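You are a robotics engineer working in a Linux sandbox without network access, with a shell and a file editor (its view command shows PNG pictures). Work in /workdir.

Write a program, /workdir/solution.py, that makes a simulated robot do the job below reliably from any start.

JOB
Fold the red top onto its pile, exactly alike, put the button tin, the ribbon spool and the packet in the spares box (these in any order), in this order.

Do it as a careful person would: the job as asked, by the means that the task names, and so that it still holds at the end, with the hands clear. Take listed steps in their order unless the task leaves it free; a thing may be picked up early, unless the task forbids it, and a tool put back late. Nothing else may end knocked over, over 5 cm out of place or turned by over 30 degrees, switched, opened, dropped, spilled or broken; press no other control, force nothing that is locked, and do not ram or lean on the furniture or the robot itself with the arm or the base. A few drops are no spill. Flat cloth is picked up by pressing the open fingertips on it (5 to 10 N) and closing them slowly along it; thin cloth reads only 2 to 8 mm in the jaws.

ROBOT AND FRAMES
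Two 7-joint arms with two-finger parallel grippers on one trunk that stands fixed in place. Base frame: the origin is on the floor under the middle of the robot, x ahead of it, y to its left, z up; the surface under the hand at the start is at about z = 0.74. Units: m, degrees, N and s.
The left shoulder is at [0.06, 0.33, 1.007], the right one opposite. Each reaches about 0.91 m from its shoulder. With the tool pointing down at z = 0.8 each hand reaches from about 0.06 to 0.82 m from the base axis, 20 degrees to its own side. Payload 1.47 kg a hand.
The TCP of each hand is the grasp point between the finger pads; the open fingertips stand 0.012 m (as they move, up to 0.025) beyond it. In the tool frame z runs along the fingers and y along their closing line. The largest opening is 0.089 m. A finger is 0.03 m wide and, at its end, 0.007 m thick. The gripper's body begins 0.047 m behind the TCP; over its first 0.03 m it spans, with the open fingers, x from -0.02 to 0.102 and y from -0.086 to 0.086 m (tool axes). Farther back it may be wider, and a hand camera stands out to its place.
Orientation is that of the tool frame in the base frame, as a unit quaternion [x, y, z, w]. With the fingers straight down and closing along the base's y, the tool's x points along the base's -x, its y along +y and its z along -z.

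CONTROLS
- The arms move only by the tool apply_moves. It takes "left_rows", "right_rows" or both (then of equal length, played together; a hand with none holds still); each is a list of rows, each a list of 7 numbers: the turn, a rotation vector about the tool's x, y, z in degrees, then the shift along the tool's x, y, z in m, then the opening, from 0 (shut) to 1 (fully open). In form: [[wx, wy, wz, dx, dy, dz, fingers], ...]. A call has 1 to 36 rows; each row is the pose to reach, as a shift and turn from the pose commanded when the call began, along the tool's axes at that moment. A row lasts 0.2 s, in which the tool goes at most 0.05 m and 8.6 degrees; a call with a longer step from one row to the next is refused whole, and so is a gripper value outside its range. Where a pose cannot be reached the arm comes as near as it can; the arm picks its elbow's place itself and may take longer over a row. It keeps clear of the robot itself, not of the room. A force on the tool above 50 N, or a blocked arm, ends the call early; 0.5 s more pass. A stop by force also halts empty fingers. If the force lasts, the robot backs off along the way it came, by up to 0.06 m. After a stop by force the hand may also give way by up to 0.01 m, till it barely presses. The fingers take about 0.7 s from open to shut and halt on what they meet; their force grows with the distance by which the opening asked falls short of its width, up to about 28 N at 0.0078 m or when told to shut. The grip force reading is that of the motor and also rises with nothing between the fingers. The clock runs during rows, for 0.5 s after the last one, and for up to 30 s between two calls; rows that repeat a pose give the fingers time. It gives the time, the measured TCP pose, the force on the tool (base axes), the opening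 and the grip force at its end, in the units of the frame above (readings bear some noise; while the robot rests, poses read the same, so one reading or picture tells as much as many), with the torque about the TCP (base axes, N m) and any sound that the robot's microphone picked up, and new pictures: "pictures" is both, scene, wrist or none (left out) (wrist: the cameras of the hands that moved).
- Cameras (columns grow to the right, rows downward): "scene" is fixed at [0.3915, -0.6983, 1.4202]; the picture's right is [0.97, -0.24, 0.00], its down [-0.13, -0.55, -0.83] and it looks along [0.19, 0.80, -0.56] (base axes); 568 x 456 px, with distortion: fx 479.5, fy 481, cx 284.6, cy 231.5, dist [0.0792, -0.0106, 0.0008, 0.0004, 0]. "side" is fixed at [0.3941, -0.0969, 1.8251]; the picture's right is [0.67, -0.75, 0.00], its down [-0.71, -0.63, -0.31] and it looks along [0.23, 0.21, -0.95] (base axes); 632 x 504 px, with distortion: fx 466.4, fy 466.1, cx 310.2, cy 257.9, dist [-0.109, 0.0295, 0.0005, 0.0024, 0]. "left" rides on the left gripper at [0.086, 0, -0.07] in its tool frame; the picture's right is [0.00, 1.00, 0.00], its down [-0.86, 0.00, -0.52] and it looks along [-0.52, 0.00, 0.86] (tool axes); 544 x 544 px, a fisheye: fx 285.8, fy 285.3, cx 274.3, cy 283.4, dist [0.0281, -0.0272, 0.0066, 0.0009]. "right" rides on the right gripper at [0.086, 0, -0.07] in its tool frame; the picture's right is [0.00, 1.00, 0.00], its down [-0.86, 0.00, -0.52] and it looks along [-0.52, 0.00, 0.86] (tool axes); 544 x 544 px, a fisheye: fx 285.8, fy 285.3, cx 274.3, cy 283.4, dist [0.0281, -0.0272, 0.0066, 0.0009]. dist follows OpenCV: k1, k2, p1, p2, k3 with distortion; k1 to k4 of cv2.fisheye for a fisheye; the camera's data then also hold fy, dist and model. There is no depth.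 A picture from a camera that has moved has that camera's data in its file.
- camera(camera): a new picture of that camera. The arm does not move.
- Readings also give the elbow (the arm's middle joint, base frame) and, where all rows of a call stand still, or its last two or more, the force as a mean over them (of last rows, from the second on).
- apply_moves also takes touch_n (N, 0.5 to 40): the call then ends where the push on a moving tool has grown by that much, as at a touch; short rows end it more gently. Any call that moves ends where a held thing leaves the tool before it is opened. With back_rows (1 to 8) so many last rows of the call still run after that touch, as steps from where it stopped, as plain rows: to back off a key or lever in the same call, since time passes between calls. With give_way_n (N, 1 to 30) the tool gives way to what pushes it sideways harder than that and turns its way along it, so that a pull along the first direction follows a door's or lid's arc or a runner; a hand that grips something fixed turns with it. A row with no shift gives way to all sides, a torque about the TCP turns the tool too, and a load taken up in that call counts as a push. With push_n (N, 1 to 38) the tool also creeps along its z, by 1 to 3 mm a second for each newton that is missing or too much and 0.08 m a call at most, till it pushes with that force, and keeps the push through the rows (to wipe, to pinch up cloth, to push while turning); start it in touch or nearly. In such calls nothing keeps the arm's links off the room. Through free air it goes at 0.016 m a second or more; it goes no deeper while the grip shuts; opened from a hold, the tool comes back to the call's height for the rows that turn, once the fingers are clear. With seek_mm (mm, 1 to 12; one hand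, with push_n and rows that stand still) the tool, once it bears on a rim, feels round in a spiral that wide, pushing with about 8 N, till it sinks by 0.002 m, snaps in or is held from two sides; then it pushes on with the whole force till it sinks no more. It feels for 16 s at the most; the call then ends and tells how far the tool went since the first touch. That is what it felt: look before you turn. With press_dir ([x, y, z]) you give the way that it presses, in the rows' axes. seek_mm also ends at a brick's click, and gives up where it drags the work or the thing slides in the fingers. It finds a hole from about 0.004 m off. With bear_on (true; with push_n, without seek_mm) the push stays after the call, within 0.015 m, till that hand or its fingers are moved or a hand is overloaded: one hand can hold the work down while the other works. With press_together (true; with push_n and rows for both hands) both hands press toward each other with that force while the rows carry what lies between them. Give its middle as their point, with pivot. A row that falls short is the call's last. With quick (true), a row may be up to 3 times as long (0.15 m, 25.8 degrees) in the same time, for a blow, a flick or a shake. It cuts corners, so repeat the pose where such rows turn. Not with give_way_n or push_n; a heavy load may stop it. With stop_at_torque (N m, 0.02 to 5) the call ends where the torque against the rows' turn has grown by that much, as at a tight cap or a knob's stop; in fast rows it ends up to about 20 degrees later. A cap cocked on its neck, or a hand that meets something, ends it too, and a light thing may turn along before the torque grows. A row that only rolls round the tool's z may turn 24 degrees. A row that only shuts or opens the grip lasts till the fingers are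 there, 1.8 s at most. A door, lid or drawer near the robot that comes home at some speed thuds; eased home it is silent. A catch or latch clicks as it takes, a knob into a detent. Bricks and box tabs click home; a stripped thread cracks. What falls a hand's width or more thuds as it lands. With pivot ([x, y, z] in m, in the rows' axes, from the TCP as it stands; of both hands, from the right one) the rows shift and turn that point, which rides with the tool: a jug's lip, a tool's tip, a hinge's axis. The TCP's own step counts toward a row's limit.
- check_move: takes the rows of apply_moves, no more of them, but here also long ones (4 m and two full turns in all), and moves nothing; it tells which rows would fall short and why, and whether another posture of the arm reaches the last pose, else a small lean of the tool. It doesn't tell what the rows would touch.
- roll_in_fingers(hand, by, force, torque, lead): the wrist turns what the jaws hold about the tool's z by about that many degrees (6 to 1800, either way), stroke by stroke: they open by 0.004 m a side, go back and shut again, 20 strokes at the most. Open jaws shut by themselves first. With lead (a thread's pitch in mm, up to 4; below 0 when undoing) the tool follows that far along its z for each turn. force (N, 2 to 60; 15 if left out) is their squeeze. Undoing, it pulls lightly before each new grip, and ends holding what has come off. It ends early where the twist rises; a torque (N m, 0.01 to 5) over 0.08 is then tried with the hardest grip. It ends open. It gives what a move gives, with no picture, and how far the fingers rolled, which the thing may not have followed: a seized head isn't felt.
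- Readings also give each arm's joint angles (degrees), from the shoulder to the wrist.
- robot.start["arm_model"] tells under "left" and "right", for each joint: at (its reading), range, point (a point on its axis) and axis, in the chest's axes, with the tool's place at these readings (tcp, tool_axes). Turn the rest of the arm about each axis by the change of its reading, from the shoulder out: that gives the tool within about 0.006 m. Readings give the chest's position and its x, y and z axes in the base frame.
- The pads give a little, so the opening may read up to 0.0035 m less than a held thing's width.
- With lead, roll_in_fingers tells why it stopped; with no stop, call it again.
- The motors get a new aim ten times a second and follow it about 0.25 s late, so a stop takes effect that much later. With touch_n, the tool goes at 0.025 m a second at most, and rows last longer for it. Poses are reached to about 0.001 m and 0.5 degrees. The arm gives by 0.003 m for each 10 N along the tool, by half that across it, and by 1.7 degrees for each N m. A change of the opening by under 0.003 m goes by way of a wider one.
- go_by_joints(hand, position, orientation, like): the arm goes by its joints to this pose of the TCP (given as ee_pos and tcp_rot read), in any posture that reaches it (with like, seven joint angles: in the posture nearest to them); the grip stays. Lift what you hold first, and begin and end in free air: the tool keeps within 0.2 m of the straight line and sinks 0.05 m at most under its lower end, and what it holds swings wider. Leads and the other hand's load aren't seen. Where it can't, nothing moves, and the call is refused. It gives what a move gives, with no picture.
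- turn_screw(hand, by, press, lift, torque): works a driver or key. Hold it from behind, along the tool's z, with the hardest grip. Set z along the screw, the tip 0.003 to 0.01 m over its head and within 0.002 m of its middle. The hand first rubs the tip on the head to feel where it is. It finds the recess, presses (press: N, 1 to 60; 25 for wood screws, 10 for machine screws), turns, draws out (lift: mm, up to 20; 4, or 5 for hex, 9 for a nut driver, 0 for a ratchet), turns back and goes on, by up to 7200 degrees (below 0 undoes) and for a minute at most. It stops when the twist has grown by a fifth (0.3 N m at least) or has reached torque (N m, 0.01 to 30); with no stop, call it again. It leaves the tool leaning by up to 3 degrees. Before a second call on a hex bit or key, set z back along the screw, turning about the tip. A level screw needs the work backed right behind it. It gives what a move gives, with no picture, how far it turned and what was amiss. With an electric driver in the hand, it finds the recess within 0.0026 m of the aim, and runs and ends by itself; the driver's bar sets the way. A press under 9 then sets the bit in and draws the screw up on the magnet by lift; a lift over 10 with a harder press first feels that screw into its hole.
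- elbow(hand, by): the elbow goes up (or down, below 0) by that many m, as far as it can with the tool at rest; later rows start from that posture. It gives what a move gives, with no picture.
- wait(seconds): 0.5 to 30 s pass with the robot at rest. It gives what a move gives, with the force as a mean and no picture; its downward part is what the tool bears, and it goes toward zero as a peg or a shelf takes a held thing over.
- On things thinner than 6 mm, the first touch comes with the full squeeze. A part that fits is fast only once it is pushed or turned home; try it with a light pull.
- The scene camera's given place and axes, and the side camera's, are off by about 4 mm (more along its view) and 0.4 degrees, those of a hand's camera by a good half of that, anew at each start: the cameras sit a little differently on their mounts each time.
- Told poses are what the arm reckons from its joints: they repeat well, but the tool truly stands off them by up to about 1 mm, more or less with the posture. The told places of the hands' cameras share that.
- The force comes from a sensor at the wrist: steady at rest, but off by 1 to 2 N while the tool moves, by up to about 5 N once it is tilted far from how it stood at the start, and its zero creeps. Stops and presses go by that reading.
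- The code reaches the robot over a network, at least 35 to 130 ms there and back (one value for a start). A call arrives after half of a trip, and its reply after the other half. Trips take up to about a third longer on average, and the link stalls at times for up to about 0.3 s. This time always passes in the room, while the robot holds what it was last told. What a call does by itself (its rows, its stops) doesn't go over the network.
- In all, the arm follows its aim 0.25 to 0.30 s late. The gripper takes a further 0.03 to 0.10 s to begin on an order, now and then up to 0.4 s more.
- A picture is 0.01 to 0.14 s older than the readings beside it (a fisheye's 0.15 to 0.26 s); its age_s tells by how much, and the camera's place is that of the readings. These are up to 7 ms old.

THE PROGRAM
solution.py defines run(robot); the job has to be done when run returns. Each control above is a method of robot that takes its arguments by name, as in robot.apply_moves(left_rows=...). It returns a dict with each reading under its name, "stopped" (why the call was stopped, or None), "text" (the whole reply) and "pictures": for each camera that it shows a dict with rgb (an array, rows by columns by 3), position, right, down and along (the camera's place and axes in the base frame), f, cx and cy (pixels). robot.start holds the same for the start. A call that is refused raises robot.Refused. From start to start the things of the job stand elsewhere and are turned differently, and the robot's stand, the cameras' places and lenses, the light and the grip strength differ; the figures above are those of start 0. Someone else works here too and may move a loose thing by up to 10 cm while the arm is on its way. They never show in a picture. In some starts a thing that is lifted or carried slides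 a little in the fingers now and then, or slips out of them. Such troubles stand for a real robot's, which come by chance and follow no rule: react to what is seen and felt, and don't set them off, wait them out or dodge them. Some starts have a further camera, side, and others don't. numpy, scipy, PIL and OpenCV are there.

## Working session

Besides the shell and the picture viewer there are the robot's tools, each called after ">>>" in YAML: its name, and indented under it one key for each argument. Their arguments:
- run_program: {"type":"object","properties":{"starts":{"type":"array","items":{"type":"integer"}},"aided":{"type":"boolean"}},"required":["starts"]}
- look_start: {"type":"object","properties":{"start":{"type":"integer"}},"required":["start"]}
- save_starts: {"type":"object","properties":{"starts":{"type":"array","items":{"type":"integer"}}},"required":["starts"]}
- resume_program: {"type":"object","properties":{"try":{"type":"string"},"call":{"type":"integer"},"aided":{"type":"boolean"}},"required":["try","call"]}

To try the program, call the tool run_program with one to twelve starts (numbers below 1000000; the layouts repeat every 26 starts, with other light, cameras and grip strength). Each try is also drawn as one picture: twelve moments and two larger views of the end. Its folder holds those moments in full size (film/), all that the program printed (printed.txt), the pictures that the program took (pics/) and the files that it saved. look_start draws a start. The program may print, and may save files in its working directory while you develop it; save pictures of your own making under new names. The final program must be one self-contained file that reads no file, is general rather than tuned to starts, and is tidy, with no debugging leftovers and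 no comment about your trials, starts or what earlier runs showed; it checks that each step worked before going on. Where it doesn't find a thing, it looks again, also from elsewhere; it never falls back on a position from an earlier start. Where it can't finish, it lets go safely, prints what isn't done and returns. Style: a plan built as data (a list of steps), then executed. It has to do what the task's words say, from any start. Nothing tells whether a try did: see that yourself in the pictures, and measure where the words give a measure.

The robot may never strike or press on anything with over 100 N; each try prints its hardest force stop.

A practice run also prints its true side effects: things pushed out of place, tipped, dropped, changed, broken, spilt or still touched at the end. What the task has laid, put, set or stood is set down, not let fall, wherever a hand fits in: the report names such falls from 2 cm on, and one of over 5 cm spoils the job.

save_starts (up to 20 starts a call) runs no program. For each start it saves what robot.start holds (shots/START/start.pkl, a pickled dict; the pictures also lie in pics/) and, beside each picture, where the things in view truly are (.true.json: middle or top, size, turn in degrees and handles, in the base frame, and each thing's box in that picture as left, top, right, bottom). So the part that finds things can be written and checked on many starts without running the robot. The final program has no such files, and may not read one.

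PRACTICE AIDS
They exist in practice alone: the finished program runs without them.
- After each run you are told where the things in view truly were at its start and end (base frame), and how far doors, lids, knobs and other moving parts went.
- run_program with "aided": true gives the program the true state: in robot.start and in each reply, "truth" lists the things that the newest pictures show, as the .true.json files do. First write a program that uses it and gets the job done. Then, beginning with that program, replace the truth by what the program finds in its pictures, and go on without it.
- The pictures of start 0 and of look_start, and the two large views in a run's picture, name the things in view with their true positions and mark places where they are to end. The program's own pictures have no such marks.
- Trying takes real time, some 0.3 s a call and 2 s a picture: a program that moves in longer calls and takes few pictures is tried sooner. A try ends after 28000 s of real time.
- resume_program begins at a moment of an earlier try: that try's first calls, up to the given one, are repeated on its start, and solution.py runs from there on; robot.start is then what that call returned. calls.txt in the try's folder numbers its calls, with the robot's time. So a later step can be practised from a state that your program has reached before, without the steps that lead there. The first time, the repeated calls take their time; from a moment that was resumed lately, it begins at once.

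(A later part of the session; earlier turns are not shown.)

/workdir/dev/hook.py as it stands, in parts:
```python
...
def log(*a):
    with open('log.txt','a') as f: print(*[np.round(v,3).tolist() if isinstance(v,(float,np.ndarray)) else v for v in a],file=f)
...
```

>>> run_program:
  starts: [28,29,30,31,32,36,37,38,40,41,43,45]
  aided: true

```text
start 28: the program ran to its end; ended at 200 s after 100 calls; force stops 0; side effects: none; picture: runs/022_start28/film.png
truly, at the start (base frame, m): red top middle [0.399, 0.162, 0.772], its own corners (two of the hem, then the upper outer ends) [[0.384, 0.084, 0.741], [0.393, 0.156, 0.741], [0.506, 0.186, 0.741], [0.311, 0.128, 0.741]], the middle of its top edge [0.441, 0.238, 0.745], 20% lying open; button tin middle [0.512, -0.096, 0.756], turned 56.0 degrees; spares box top [0.61, -0.34, 0.753], turned -90.0 degrees; ribbon spool middle [0.675, -0.186, 0.761], turned -38.0 degrees; packet middle [0.596, -0.166, 0.759], turned -106.0 degrees; folded red top middle [0.353, -0.352, 0.801], turned -92.0 degrees; folded red top middle [0.359, -0.347, 0.78], turned -90.0 degrees; folded red top middle [0.353, -0.356, 0.759], turned -93.0 degrees; order board middle [0.353, -0.351, 0.744], turned -92.0 degrees
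truly, at the end (base frame, m): red top middle [0.359, -0.36, 0.82], its own corners (two of the hem, then the upper outer ends) [[0.433, -0.268, 0.817], [0.367, -0.454, 0.795], [0.4, -0.361, 0.82], [0.457, -0.344, 0.814]], the middle of its top edge [0.477, -0.385, 0.778], 35% lying open; button tin middle [0.512, -0.096, 0.756], turned 55.0 degrees; spares box top [0.61, -0.34, 0.753], turned -90.0 degrees; ribbon spool middle [0.675, -0.186, 0.761], turned -38.0 degrees; packet middle [0.596, -0.166, 0.759], turned -106.0 degrees; folded red top middle [0.353, -0.352, 0.801], turned -92.0 degrees; folded red top middle [0.359, -0.348, 0.78], turned -90.0 degrees; folded red top middle [0.353, -0.356, 0.759], turned -93.0 degrees; order board middle [0.353, -0.351, 0.744], turned -92.0 degrees; spares box middle [0.61, -0.34, 0.766], turned -90.0 degrees; spares board middle [0.61, -0.26, 0.744], turned -90.0 degrees

start 29: the program ran to its end; ended at 193 s after 99 calls; force stops 0; side effects: none; picture: runs/022_start29/film.png
truly, at the start (base frame, m): red top middle [0.403, 0.052, 0.772], its own corners (two of the hem, then the upper outer ends) [[0.409, -0.027, 0.741], [0.399, 0.045, 0.741], [0.5, 0.103, 0.741], [0.327, -0.005, 0.741]], the middle of its top edge [0.423, 0.136, 0.745], 21% lying open; button tin middle [0.667, -0.219, 0.759], turned -37.0 degrees; spares box top [0.61, -0.34, 0.753], turned -90.0 degrees; ribbon spool middle [0.515, -0.117, 0.758], turned 86.0 degrees; packet middle [0.58, -0.212, 0.759], turned -164.0 degrees; folded red top middle [0.368, -0.356, 0.801], turned -90.0 degrees; folded red top middle [0.375, -0.351, 0.78], turned -89.0 degrees; folded red top middle [0.368, -0.359, 0.759], turned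 -92.0 degrees; order board middle [0.368, -0.356, 0.744], turned -90.0 degrees
truly, at the end (base frame, m): red top middle [0.356, -0.353, 0.824], its own corners (two of the hem, then the upper outer ends) [[0.394, -0.25, 0.797], [0.36, -0.437, 0.822], [0.418, -0.383, 0.825], [0.406, -0.351, 0.821]], the middle of its top edge [0.489, -0.353, 0.794], 35% lying open; button tin middle [0.667, -0.219, 0.759], turned -37.0 degrees; spares box top [0.61, -0.34, 0.753], turned -90.0 degrees; ribbon spool middle [0.515, -0.117, 0.758], turned 86.0 degrees; packet middle [0.58, -0.212, 0.759], turned -164.0 degrees; folded red top middle [0.368, -0.357, 0.801], turned -90.0 degrees; folded red top middle [0.375, -0.351, 0.78], turned -89.0 degrees; folded red top middle [0.368, -0.359, 0.759], turned -92.0 degrees; order board middle [0.368, -0.356, 0.744], turned -90.0 degrees; spares box middle [0.61, -0.34, 0.766], turned -90.0 degrees; spares board middle [0.61, -0.26, 0.744], turned -90.0 degrees

start 30: the program ran to its end; ended at 220 s after 112 calls; force stops 0; side effects: none; picture: runs/022_start30/film.png
truly, at the start (base frame, m): red top middle [0.48, -0.005, 0.772], its own corners (two of the hem, then the upper outer ends) [[0.484, -0.084, 0.741], [0.476, -0.012, 0.741], [0.578, 0.044, 0.741], [0.403, -0.06, 0.741]], the middle of its top edge [0.502, 0.079, 0.745], 21% lying open; button tin middle [0.6, -0.132, 0.75], turned -13.0 degrees; spares box top [0.655, -0.413, 0.753], turned 175.0 degrees; ribbon spool middle [0.701, -0.123, 0.752], turned -156.0 degrees; packet middle [0.667, -0.253, 0.759], turned 128.0 degrees; folded red top middle [0.365, -0.411, 0.801], turned -88.0 degrees; folded red top middle [0.373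, -0.404, 0.78], turned -87.0 degrees; folded red top middle [0.367, -0.412, 0.759], turned -90.0 degrees; order board middle [0.365, -0.41, 0.744], turned -88.0 degrees; spares board middle [0.61, -0.36, 0.744], turned -90.0 degrees; spares box middle [0.655, -0.413, 0.766], turned 175.0 degrees
truly, at the end (base frame, m): red top middle [0.359, -0.408, 0.825], its own corners (two of the hem, then the upper outer ends) [[0.374, -0.33, 0.83], [0.382, -0.468, 0.813], [0.404, -0.409, 0.82], [0.392, -0.395, 0.82]], the middle of its top edge [0.487, -0.395, 0.789], 33% lying open; button tin middle [0.6, -0.132, 0.75], turned -13.0 degrees; spares box top [0.655, -0.413, 0.753], turned 175.0 degrees; ribbon spool middle [0.701, -0.123, 0.752], turned -156.0 degrees; packet middle [0.667, -0.253, 0.759], turned 128.0 degrees; folded red top middle [0.365, -0.411, 0.801], turned -88.0 degrees; folded red top middle [0.373, -0.404, 0.78], turned -87.0 degrees; folded red top middle [0.367, -0.412, 0.759], turned -90.0 degrees; order board middle [0.365, -0.41, 0.744], turned -88.0 degrees; spares board middle [0.61, -0.36, 0.744], turned -90.0 degrees; spares box middle [0.655, -0.413, 0.766], turned 175.0 degrees

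start 31: the program ran to its end; ended at 196 s after 98 calls; force stops 0; side effects: none; picture: runs/022_start31/film.png
truly, at the start (base frame, m): red top middle [0.401, 0.075, 0.772], its own corners (two of the hem, then the upper outer ends) [[0.414, -0.003, 0.741], [0.398, 0.068, 0.741], [0.495, 0.134, 0.741], [0.33, 0.013, 0.741]], the middle of its top edge [0.416, 0.161, 0.745], 21% lying open; button tin middle [0.549, -0.124, 0.758], turned -154.0 degrees; spares box top [0.628, -0.364, 0.753], turned -84.0 degrees; ribbon spool middle [0.599, -0.239, 0.761], turned -65.0 degrees; packet middle [0.743, -0.17, 0.75], turned 86.0 degrees; folded red top middle [0.351, -0.345, 0.801], turned -91.0 degrees; folded red top middle [0.357, -0.34, 0.78], turned -90.0 degrees; folded red top middle [0.351, -0.348, 0.759], turned -93.0 degrees; order board middle [0.351, -0.344, 0.744], turned -91.0 degrees; spares board middle [0.621, -0.285, 0.744], turned -84.0 degrees; spares box middle [0.628, -0.364, 0.766], turned -84.0 degrees
truly, at the end (base frame, m): red top middle [0.357, -0.338, 0.822], its own corners (two of the hem, then the upper outer ends) [[0.409, -0.277, 0.818], [0.376, -0.437, 0.819], [0.399, -0.347, 0.824], [0.417, -0.367, 0.819]], the middle of its top edge [0.476, -0.316, 0.782], 33% lying open; button tin middle [0.549, -0.124, 0.758], turned -154.0 degrees; spares box top [0.628, -0.364, 0.753], turned -84.0 degrees; ribbon spool middle [0.599, -0.239, 0.761], turned -65.0 degrees; packet middle [0.743, -0.17, 0.75], turned 86.0 degrees; folded red top middle [0.351, -0.345, 0.801], turned -91.0 degrees; folded red top middle [0.357, -0.34, 0.78], turned -90.0 degrees; folded red top middle [0.351, -0.348, 0.759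], turned -93.0 degrees; order board middle [0.351, -0.344, 0.744], turned -91.0 degrees; spares box middle [0.628, -0.364, 0.766], turned -84.0 degrees; spares board middle [0.621, -0.285, 0.744], turned -84.0 degrees

start 32: the program ran to its end; ended at 187 s after 95 calls; force stops 0; side effects: none; picture: runs/022_start32/film.png
truly, at the start (base frame, m): red top middle [0.425, 0.044, 0.772], its own corners (two of the hem, then the upper outer ends) [[0.419, -0.035, 0.741], [0.421, 0.038, 0.741], [0.529, 0.08, 0.741], [0.342, 0.0, 0.741]], the middle of its top edge [0.458, 0.124, 0.745], 21% lying open; button tin middle [0.618, -0.281, 0.759], turned 31.0 degrees; spares box top [0.661, -0.4, 0.753], turned 88.0 degrees; ribbon spool middle [0.723, -0.142, 0.752], turned 128.0 degrees; packet middle [0.76, -0.267, 0.75], turned 53.0 degrees; folded red top middle [0.356, -0.426, 0.801], turned -89.0 degrees; folded red top middle [0.364, -0.419, 0.78], turned -88.0 degrees; folded red top middle [0.356, -0.428, 0.759], turned -90.0 degrees; order board middle [0.355, -0.425, 0.744], turned -89.0 degrees
truly, at the end (base frame, m): red top middle [0.352, -0.425, 0.827], its own corners (two of the hem, then the upper outer ends) [[0.353, -0.368, 0.813], [0.331, -0.477, 0.813], [0.393, -0.404, 0.825], [0.371, -0.413, 0.812]], the middle of its top edge [0.489, -0.42, 0.782], 29% lying open; button tin middle [0.618, -0.281, 0.759], turned 31.0 degrees; spares box top [0.661, -0.4, 0.753], turned 88.0 degrees; ribbon spool middle [0.723, -0.142, 0.752], turned 128.0 degrees; packet middle [0.76, -0.267, 0.75], turned 53.0 degrees; folded red top middle [0.356, -0.426, 0.801], turned -89.0 degrees; folded red top middle [0.363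, -0.419, 0.78], turned -88.0 degrees; folded red top middle [0.356, -0.428, 0.759], turned -90.0 degrees; order board middle [0.355, -0.425, 0.744], turned -89.0 degrees; spares board middle [0.61, -0.36, 0.744], turned -90.0 degrees
failed

start 36: the program ran to its end; ended at 216 s after 108 calls; force stops 0; side effects: none; picture: runs/022_start36/film.png
truly, at the start (base frame, m): red top middle [0.393, 0.054, 0.772], its own corners (two of the hem, then the upper outer ends) [[0.41, -0.023, 0.741], [0.391, 0.047, 0.741], [0.483, 0.119, 0.741], [0.326, -0.012, 0.741]], the middle of its top edge [0.402, 0.141, 0.745], 21% lying open; button tin middle [0.755, -0.261, 0.75], turned 8.0 degrees; spares box top [0.604, -0.26, 0.753], turned 179.0 degrees; ribbon spool middle [0.753, -0.165, 0.752], turned -160.0 degrees; packet middle [0.58, -0.105, 0.759], turned -120.0 degrees; folded red top middle [0.357, -0.333, 0.801], turned -95.0 degrees; folded red top middle [0.363, -0.331, 0.78], turned -94.0 degrees; folded red top middle [0.356, -0.339, 0.759], turned -97.0 degrees; order board middle [0.357, -0.332, 0.744], turned -95.0 degrees
truly, at the end (base frame, m): red top middle [0.343, -0.319, 0.823], its own corners (two of the hem, then the upper outer ends) [[0.382, -0.262, 0.814], [0.365, -0.385, 0.815], [0.379, -0.29, 0.828], [0.384, -0.341, 0.814]], the middle of its top edge [0.481, -0.316, 0.793], 33% lying open; button tin middle [0.755, -0.261, 0.75], turned 8.0 degrees; spares box top [0.604, -0.26, 0.753], turned 179.0 degrees; ribbon spool middle [0.753, -0.165, 0.752], turned -160.0 degrees; packet middle [0.58, -0.105, 0.759], turned -120.0 degrees; folded red top middle [0.357, -0.333, 0.801], turned -95.0 degrees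; folded red top middle [0.363, -0.331, 0.78], turned -94.0 degrees; folded red top middle [0.356, -0.339, 0.759], turned -97.0 degrees; order board middle [0.357, -0.332, 0.744], turned -95.0 degrees; spares box middle [0.604, -0.26, 0.766], turned 179.0 degrees; spares board middle [0.613, -0.255, 0.744], turned -89.0 degrees

start 37: the program ran to its end; ended at 131 s after 66 calls; force stops 0; side effects: none; picture: runs/022_start37/film.png
truly, at the start (base frame, m): red top middle [0.49, 0.163, 0.772], its own corners (two of the hem, then the upper outer ends) [[0.486, 0.084, 0.741], [0.486, 0.157, 0.741], [0.594, 0.201, 0.741], [0.407, 0.117, 0.741]], the middle of its top edge [0.522, 0.244, 0.745], 20% lying open; button tin middle [0.698, -0.075, 0.757], turned -163.0 degrees; spares box top [0.74, -0.318, 0.753], turned -84.0 degrees; ribbon spool middle [0.752, -0.17, 0.761], turned 153.0 degrees; packet middle [0.625, -0.097, 0.757], turned 168.0 degrees
truly, at the end (base frame, m): red top middle [0.446, 0.248, 0.751], its own corners (two of the hem, then the upper outer ends) [[0.537, 0.375, 0.754], [0.604, 0.147, 0.757], [0.409, 0.091, 0.766], [0.357, 0.245, 0.765]], the middle of its top edge [0.338, 0.253, 0.742], 48% lying open; button tin middle [0.698, -0.075, 0.757], turned -163.0 degrees; spares box top [0.74, -0.318, 0.753], turned -84.0 degrees; ribbon spool middle [0.752, -0.17, 0.761], turned 153.0 degrees; packet middle [0.625, -0.097, 0.757], turned 168.0 degrees; folded red top middle [0.468, -0.304, 0.801], turned -89.0 degrees; folded red top middle [0.476, -0.298, 0.78], turned -88.0 degrees; folded red top middle [0.468, -0.306, 0.759], turned -90.0 degrees; order board middle [0.467, -0.304, 0.744],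 turned -89.0 degrees; spares box middle [0.74, -0.318, 0.766], turned -84.0 degrees; spares board middle [0.732, -0.239, 0.744], turned -84.0 degrees

start 38: the program ran to its end; ended at 191 s after 91 calls; force stops 0; side effects: none; picture: runs/022_start38/film.png
truly, at the start (base frame, m): red top middle [0.397, -0.05, 0.772], its own corners (two of the hem, then the upper outer ends) [[0.397, -0.13, 0.741], [0.393, -0.057, 0.741], [0.498, -0.007, 0.741], [0.317, -0.101, 0.741]], the middle of its top edge [0.424, 0.032, 0.745], 20% lying open; button tin middle [0.62, -0.125, 0.75], turned 67.0 degrees; spares box top [0.615, -0.456, 0.753], turned -98.0 degrees; ribbon spool middle [0.713, -0.136, 0.752], turned 157.0 degrees; packet middle [0.663, -0.331, 0.759], turned -99.0 degrees; folded red top middle [0.354, -0.428, 0.801], turned -91.0 degrees; folded red top middle [0.361, -0.423, 0.78], turned -90.0 degrees; folded red top middle [0.354, -0.431, 0.759], turned -92.0 degrees; order board middle [0.354, -0.427, 0.744], turned -91.0 degrees
truly, at the end (base frame, m): red top middle [0.394, 0.138, 0.752], its own corners (two of the hem, then the upper outer ends) [[0.321, 0.176, 0.756], [0.358, 0.093, 0.766], [0.376, 0.121, 0.747], [0.358, 0.118, 0.762]], the middle of its top edge [0.261, 0.128, 0.742], 34% lying open; button tin middle [0.62, -0.125, 0.75], turned 67.0 degrees; spares box top [0.615, -0.456, 0.753], turned -98.0 degrees; ribbon spool middle [0.713, -0.136, 0.752], turned 157.0 degrees; packet middle [0.663, -0.331, 0.759], turned -99.0 degrees

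start 40: the program ran to its end; ended at 197 s after 100 calls; force stops 0; side effects: none; picture: runs/022_start40/film.png
truly, at the start (base frame, m): red top middle [0.418, 0.098, 0.772], its own corners (two of the hem, then the upper outer ends) [[0.413, 0.019, 0.741], [0.414, 0.092, 0.741], [0.522, 0.135, 0.741], [0.335, 0.053, 0.741]], the middle of its top edge [0.45, 0.179, 0.745], 21% lying open; button tin middle [0.569, -0.209, 0.759], turned 163.0 degrees; spares box top [0.631, -0.403, 0.753], turned -89.0 degrees; ribbon spool middle [0.597, -0.077, 0.752], turned 104.0 degrees; packet middle [0.759, -0.215, 0.75], turned 28.0 degrees; folded red top middle [0.36, -0.397, 0.801], turned -85.0 degrees; folded red top middle [0.367, -0.387, 0.78], turned -84.0 degrees; folded red top middle [0.362, -0.395, 0.759], turned -86.0 degrees; order board middle [0.36, -0.396, 0.744], turned -85.0 degrees; spares board middle [0.629, -0.323, 0.744], turned -89.0 degrees; spares box middle [0.631, -0.403, 0.766], turned -89.0 degrees
truly, at the end (base frame, m): red top middle [0.354, -0.391, 0.824], its own corners (two of the hem, then the upper outer ends) [[0.395, -0.305, 0.822], [0.372, -0.456, 0.812], [0.378, -0.379, 0.829], [0.393, -0.388, 0.82]], the middle of its top edge [0.483, -0.381, 0.784], 34% lying open; button tin middle [0.569, -0.209, 0.759], turned 163.0 degrees; spares box top [0.631, -0.403, 0.753], turned -89.0 degrees; ribbon spool middle [0.597, -0.077, 0.752], turned 104.0 degrees; packet middle [0.759, -0.215, 0.75], turned 28.0 degrees; folded red top middle [0.36, -0.397, 0.801], turned -85.0 degrees; folded red top middle [0.367, -0.387, 0.78], turned -84.0 degrees; folded red top middle [0.362, -0.395, 0.759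], turned -86.0 degrees; order board middle [0.359, -0.396, 0.744], turned -85.0 degrees; spares box middle [0.631, -0.403, 0.766], turned -89.0 degrees; spares board middle [0.629, -0.323, 0.744], turned -89.0 degrees

start 41: the program ran to its end; ended at 184 s after 96 calls; force stops 0; side effects: none; picture: runs/022_start41/film.png
truly, at the start (base frame, m): red top middle [0.424, -0.046, 0.772], its own corners (two of the hem, then the upper outer ends) [[0.436, -0.124, 0.741], [0.421, -0.053, 0.741], [0.518, 0.012, 0.741], [0.353, -0.107, 0.741]], the middle of its top edge [0.439, 0.039, 0.745], 21% lying open; button tin middle [0.762, -0.271, 0.755], turned 85.0 degrees; spares box top [0.66, -0.44, 0.753], turned -90.0 degrees; ribbon spool middle [0.731, -0.153, 0.752], turned 163.0 degrees; packet middle [0.612, -0.211, 0.759], turned 99.0 degrees; folded red top middle [0.407, -0.38, 0.801], turned -96.0 degrees; folded red top middle [0.413, -0.379, 0.78], turned -95.0 degrees; folded red top middle [0.407, -0.387, 0.759], turned -97.0 degrees; order board middle [0.407, -0.379, 0.744], turned -96.0 degrees
truly, at the end (base frame, m): red top middle [0.398, -0.375, 0.822], its own corners (two of the hem, then the upper outer ends) [[0.436, -0.267, 0.761], [0.434, -0.447, 0.816], [0.425, -0.391, 0.83], [0.454, -0.393, 0.814]], the middle of its top edge [0.53, -0.373, 0.789], 34% lying open; button tin middle [0.762, -0.271, 0.755], turned 85.0 degrees; spares box top [0.66, -0.44, 0.753], turned -90.0 degrees; ribbon spool middle [0.731, -0.153, 0.752], turned 163.0 degrees; packet middle [0.612, -0.211, 0.759], turned 99.0 degrees; folded red top middle [0.407, -0.38, 0.801], turned -96.0 degrees; folded red top middle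 [0.413, -0.379, 0.78], turned -95.0 degrees; folded red top middle [0.407, -0.387, 0.759], turned -97.0 degrees; order board middle [0.407, -0.379, 0.744], turned -96.0 degrees; spares box middle [0.66, -0.44, 0.766], turned -90.0 degrees; spares board middle [0.66, -0.36, 0.744], turned -90.0 degrees

start 43: the program ran to its end; ended at 209 s after 105 calls; force stops 0; side effects: none; picture: runs/022_start43/film.png
truly, at the start (base frame, m): red top middle [0.414, -0.004, 0.772], its own corners (two of the hem, then the upper outer ends) [[0.426, -0.082, 0.741], [0.411, -0.011, 0.741], [0.508, 0.054, 0.741], [0.343, -0.065, 0.741]], the middle of its top edge [0.43, 0.081, 0.745], 21% lying open; button tin middle [0.739, -0.281, 0.75], turned -126.0 degrees; spares box top [0.61, -0.39, 0.753], turned -90.0 degrees; ribbon spool middle [0.691, -0.072, 0.752], turned 60.0 degrees; packet middle [0.663, -0.268, 0.759], turned 173.0 degrees; folded red top middle [0.356, -0.35, 0.801], turned -96.0 degrees; folded red top middle [0.362, -0.349, 0.78], turned -95.0 degrees; folded red top middle [0.355, -0.357, 0.759], turned -98.0 degrees; order board middle [0.356, -0.349, 0.744], turned -97.0 degrees; spares board middle [0.61, -0.31, 0.744], turned -90.0 degrees; spares box middle [0.61, -0.39, 0.766], turned -90.0 degrees
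truly, at the end (base frame, m): red top middle [0.401, 0.192, 0.752], its own corners (two of the hem, then the upper outer ends) [[0.37, 0.228, 0.762], [0.343, 0.132, 0.771], [0.366, 0.208, 0.76], [0.38, 0.191, 0.761]], the middle of its top edge [0.267, 0.198, 0.742], 32% lying open; button tin middle [0.739, -0.281, 0.75], turned -126.0 degrees; spares box top [0.61, -0.39, 0.753], turned -90.0 degrees; ribbon spool middle [0.691, -0.072, 0.752], turned 60.0 degrees; packet middle [0.663, -0.268, 0.759], turned 173.0 degrees

start 45: the program ran to its end; ended at 186 s after 92 calls; force stops 0; side effects: none; picture: runs/022_start45/film.png
truly, at the start (base frame, m): red top middle [0.398, 0.151, 0.772], its own corners (two of the hem, then the upper outer ends) [[0.375, 0.075, 0.741], [0.392, 0.146, 0.741], [0.508, 0.164, 0.741], [0.307, 0.126, 0.741]], the middle of its top edge [0.448, 0.222, 0.745], 20% lying open; button tin middle [0.665, -0.097, 0.759], turned -19.0 degrees; spares box top [0.612, -0.332, 0.753], turned -91.0 degrees; ribbon spool middle [0.763, -0.2, 0.752], turned -177.0 degrees; packet middle [0.648, -0.211, 0.759], turned -152.0 degrees; folded red top middle [0.366, -0.332, 0.801], turned -87.0 degrees; folded red top middle [0.373, -0.324, 0.78], turned -86.0 degrees; folded red top middle [0.368, -0.333, 0.759], turned -89.0 degrees
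truly, at the end (base frame, m): red top middle [0.368, -0.323, 0.821], its own corners (two of the hem, then the upper outer ends) [[0.441, -0.267, 0.813], [0.353, -0.437, 0.801], [0.407, -0.344, 0.821], [0.427, -0.337, 0.814]], the middle of its top edge [0.497, -0.31, 0.773], 35% lying open; button tin middle [0.665, -0.097, 0.759], turned -19.0 degrees; spares box top [0.612, -0.332, 0.753], turned -91.0 degrees; ribbon spool middle [0.763, -0.2, 0.752], turned -177.0 degrees; packet middle [0.648, -0.211, 0.759], turned -152.0 degrees; folded red top middle [0.365, -0.332, 0.801], turned -87.0 degrees; folded red top middle [0.373, -0.324, 0.78], turned -86.0 degrees; folded red top middle [0.368, -0.333, 0.759], turned -89.0 degrees; order board middle [0.365, -0.331, 0.744], turned -88.0 degrees; spares box middle [0.612, -0.332, 0.766], turned -91.0 degrees; spares board middle [0.613, -0.252, 0.744], turned -91.0 degrees
```

```bash
cd /workdir/dev; W=225 python show.py 022 1,2,3,4,-2,-1,E,S 28,29,30,31,32,36; O=b W=225 python show.py 022 1,2,3,4,-2,-1,E,S 37,38,40,41,43,45; cat > dig.py <<'E'
import sys,glob,re,ast
for d in sorted(glob.glob(f'/workdir/runs/{sys.argv[1]}_start*')):
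    L=open(d+'/log.txt').read().split('\n'); o=[d.split('start')[1]]
    for i,l in enumerate(L):
        nx=L[i+1] if i+1<len(L) else ''
        neck=ast.literal_eval(re.search(r'neck (\[.*?\])',nx).group(1)) if 'neck' in nx else None
        H=[ast.literal_eval(x) for x in re.findall(r'[lr]:(\[.*?\])',l)]
        if l.startswith('[yoke') and neck: o.append(f'yoke {1000*(neck[0]-H[0][0]):.0f},{1000*(neck[2]-H[0][2]):.0f}')
        if l.startswith(('[apex','[down')) and neck: o.append(f'{l[1]}{neck[1]*1000:.0f}')
        if l.startswith('[look') and neck and len(sys.argv)>2: o.append(f'n{neck[1]*1000:.0f}')
        if l.startswith('[side'):
            m=re.findall(r'-?\d+\.\d+',l); o.append('| a%.0f c%.0f R'%(float(m[2]),1000*float(m[3]))+','.join('%.0f'%(1000*float(x)) for x in m[5:10])+' L'+','.join('%.0f'%(1000*float(x)) for x in m[10:15]))
        if l.startswith('[packet'): o.append('| pk '+' '.join(l.split()[2:])+' '+' '.join(re.findall(r'w\d+\.\d',nx)))
        if l.startswith('[hang') and neck: o.append(f'hang {1000*(neck[1]-(H[0][1]+H[1][1])/2):.0f},{1000*(neck[2]-H[0][2]):.0f}')
        if 'TEXT' in l or 'Trouble:' in l or 'Error' in l or 'Slipped:' in l or 'Crumpled:' in l or 'TROUBLE' in l: o.append('!! '+l[:150])
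    print(*o)
E
python dig.py 022 n
```

```text
28 yoke -2,-90 n229 n214 n221 a220 d221 n222 | a-2 c0 R92,92,93,111,145 L177,216,151,152,152 a222 d222 n222 | a-2 c-6 R95,95,97,117,147 L97,93,102,111,120 n204 | a7 c-2 R95,97,97,88,79 L98,95,101,114,123 n205 | a5 c-6 R95,97,97,87,76 L98,96,98,90,73 n198 | pk 0.231 0.238 0.006 0.207 w4.8 w8.0 hang -23,-232
29 yoke 0,-75 n243 n239 n227 a226 d227 n227 | a-2 c0 R100,100,102,135,113 L152,228,145,143,143 a227 d227 n227 | a-2 c3 R99,100,100,134,112 L99,99,106,122,133 n224 | a1 c4 R98,99,94,82,60 L101,97,102,118,133 n234 | a-5 c2 R100,99,95,80,58 L101,98,98,81,74 n234 | pk 0.231 0.237 0.001 0.193 w6.7 w7.2 hang -1,-230
30 yoke 5,-90 n145 n124 n135 a135 d136 n138 | a0 c-1 R92,86,88,136,116 L176,228,146,144,146 a139 d139 n140 | a1 c-3 R97,93,97,144,121 L96,95,96,104,123 n130 | a7 c1 R99,94,93,89,77 L99,95,93,109,141 n135 | a3 c-1 R100,95,91,92,90 L98,96,90,80,67 n136 | pk 0.227 0.229 0.001 0.189 w7.8 w7.0 hang -2,-227
31 yoke 13,-87 n236 n221 n228 a225 d226 n228 | a-1 c1 R102,102,107,145,148 L196,214,149,149,150 a228 d228 n228 | a-2 c6 R93,91,94,131,133 L93,91,94,125,119 n225 | a1 c7 R92,92,93,79,61 L94,92,95,139,117 n229 | a-3 c7 R93,93,92,86,86 L94,92,93,91,89 n229 | pk 0.227 0.231 -0.002 0.198 w6.4 w6.7 hang 11,-235
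32 yoke -9,-99 n152 n146 n133 a132 d133 n133 | a0 c0 R87,87,92,102,130 L201,225,155,156,158 a134 d134 n134 | a-2 c-8 R92,90,91,97,120 L92,91,93,131,119 n133 | a-1 c-1 R91,92,91,83,66 L92,91,92,127,126 n137 | a-3 c-6 R91,92,93,87,69 L92,93,95,100,102 n154 | pk 0.228 0.252 -0.018 0.198 w8.4 w9.9 hang 7,-228 !! <run_path>.Trouble: a hand fell short of its pose !! <run_path>.Trouble: a hand fell short of its pose
36 yoke 4,-103 n239 n223 n226 a225 d225 n225 | a-2 c0 R91,89,87,105,147 L209,233,164,167,168 a225 d225 n226 | a-0 c3 R89,89,88,112,152 L89,89,88,112,138 n222 | a2 c6 R90,90,86,79,62 L89,89,86,123,135 n225 | a0 c6 R90,89,87,84,85 L90,89,87,84,76 n225 | pk 0.232 0.238 -0.004 0.206 w7.9 w8.4 hang -2,-228
37 yoke 37,-103 n232 n232 n257 n259 | a0 c0 R125,125,141,149,0 L219,201,157,157,0 a259 d258 n253 | a-2 c46 R109,105,118,120,0 L107,112,114,146,0 n253 | a-8 c-67 R87,155,83,27,0 L110,122,131,166,0 !! <run_path>.Trouble: the fingers caught too little cloth
38 yoke 11,-94 n151 n168 n138 a136 d136 n136 | a-1 c0 R98,99,96,121,146 L176,229,152,151,152 a138 d137 n137 | a-0 c1 R101,104,102,127,148 L103,102,106,121,134 n123 | a9 c2 R102,103,95,91,80 L103,100,98,110,123 n130 | a5 c0 R101,104,94,88,71 L103,101,97,87,72 n132 | pk 0.231 0.233 -0.003 0.205 w1.2 w3.7 !! <run_path>.Trouble: the fingers caught too little cloth
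40 yoke 4,-82 n199 n198 n184 a182 d183 n183 | a2 c0 R86,92,102,119,133 L178,226,148,150,151 a184 d184 n184 | a1 c-1 R89,94,103,119,132 L89,95,105,119,140 n177 | a7 c5 R90,95,96,84,72 L92,93,99,112,128 n180 | a4 c0 R90,95,96,82,70 L91,95,95,87,71 n181 | pk 0.233 0.241 0.002 0.205 w6.4 w8.3 hang -4,-236
41 yoke 3,-104 n144 n134 n136 a135 d135 n135 | a-0 c-1 R88,98,111,131,154 L180,224,153,151,158 a137 d137 n137 | a-0 c9 R84,94,108,130,147 L86,96,110,132,163 n129 | a7 c18 R85,95,96,85,79 L89,93,100,119,145 n132 | a4 c11 R85,95,96,84,84 L89,93,98,89,73 n132 | pk 0.232 0.236 0.004 0.205 w6.9 w7.6 hang 9,-229
43 yoke 12,-76 n224 n224 n182 a182 d182 n183 | a1 c0 R95,95,101,109,113 L157,222,142,140,136 a183 d183 n183 | a0 c-5 R97,96,100,106,108 L97,96,102,116,136 n177 | a4 c-2 R98,98,99,89,76 L97,97,101,128,128 n197 | a-5 c-3 R99,99,99,90,76 L98,99,98,90,93 n198 | pk 0.23 0.234 0.002 0.207 w3.9 w6.7 !! <run_path>.Trouble: the fingers caught too little cloth
45 yoke 8,-104 n245 n235 n226 n225 | a-0 c0 R98,102,108,134,92 L174,226,158,156,160 a226 d226 n226 | a-2 c4 R92,95,98,121,71 L92,96,96,111,135 n209 | a6 c4 R94,100,99,92,1 L94,99,100,116,125 n215 | a2 c2 R93,99,103,103,17 L95,99,99,98,85 n217 | pk 0.237 0.237 -0.011 0.222 w7.2 w6.8 hang 19,-242
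```

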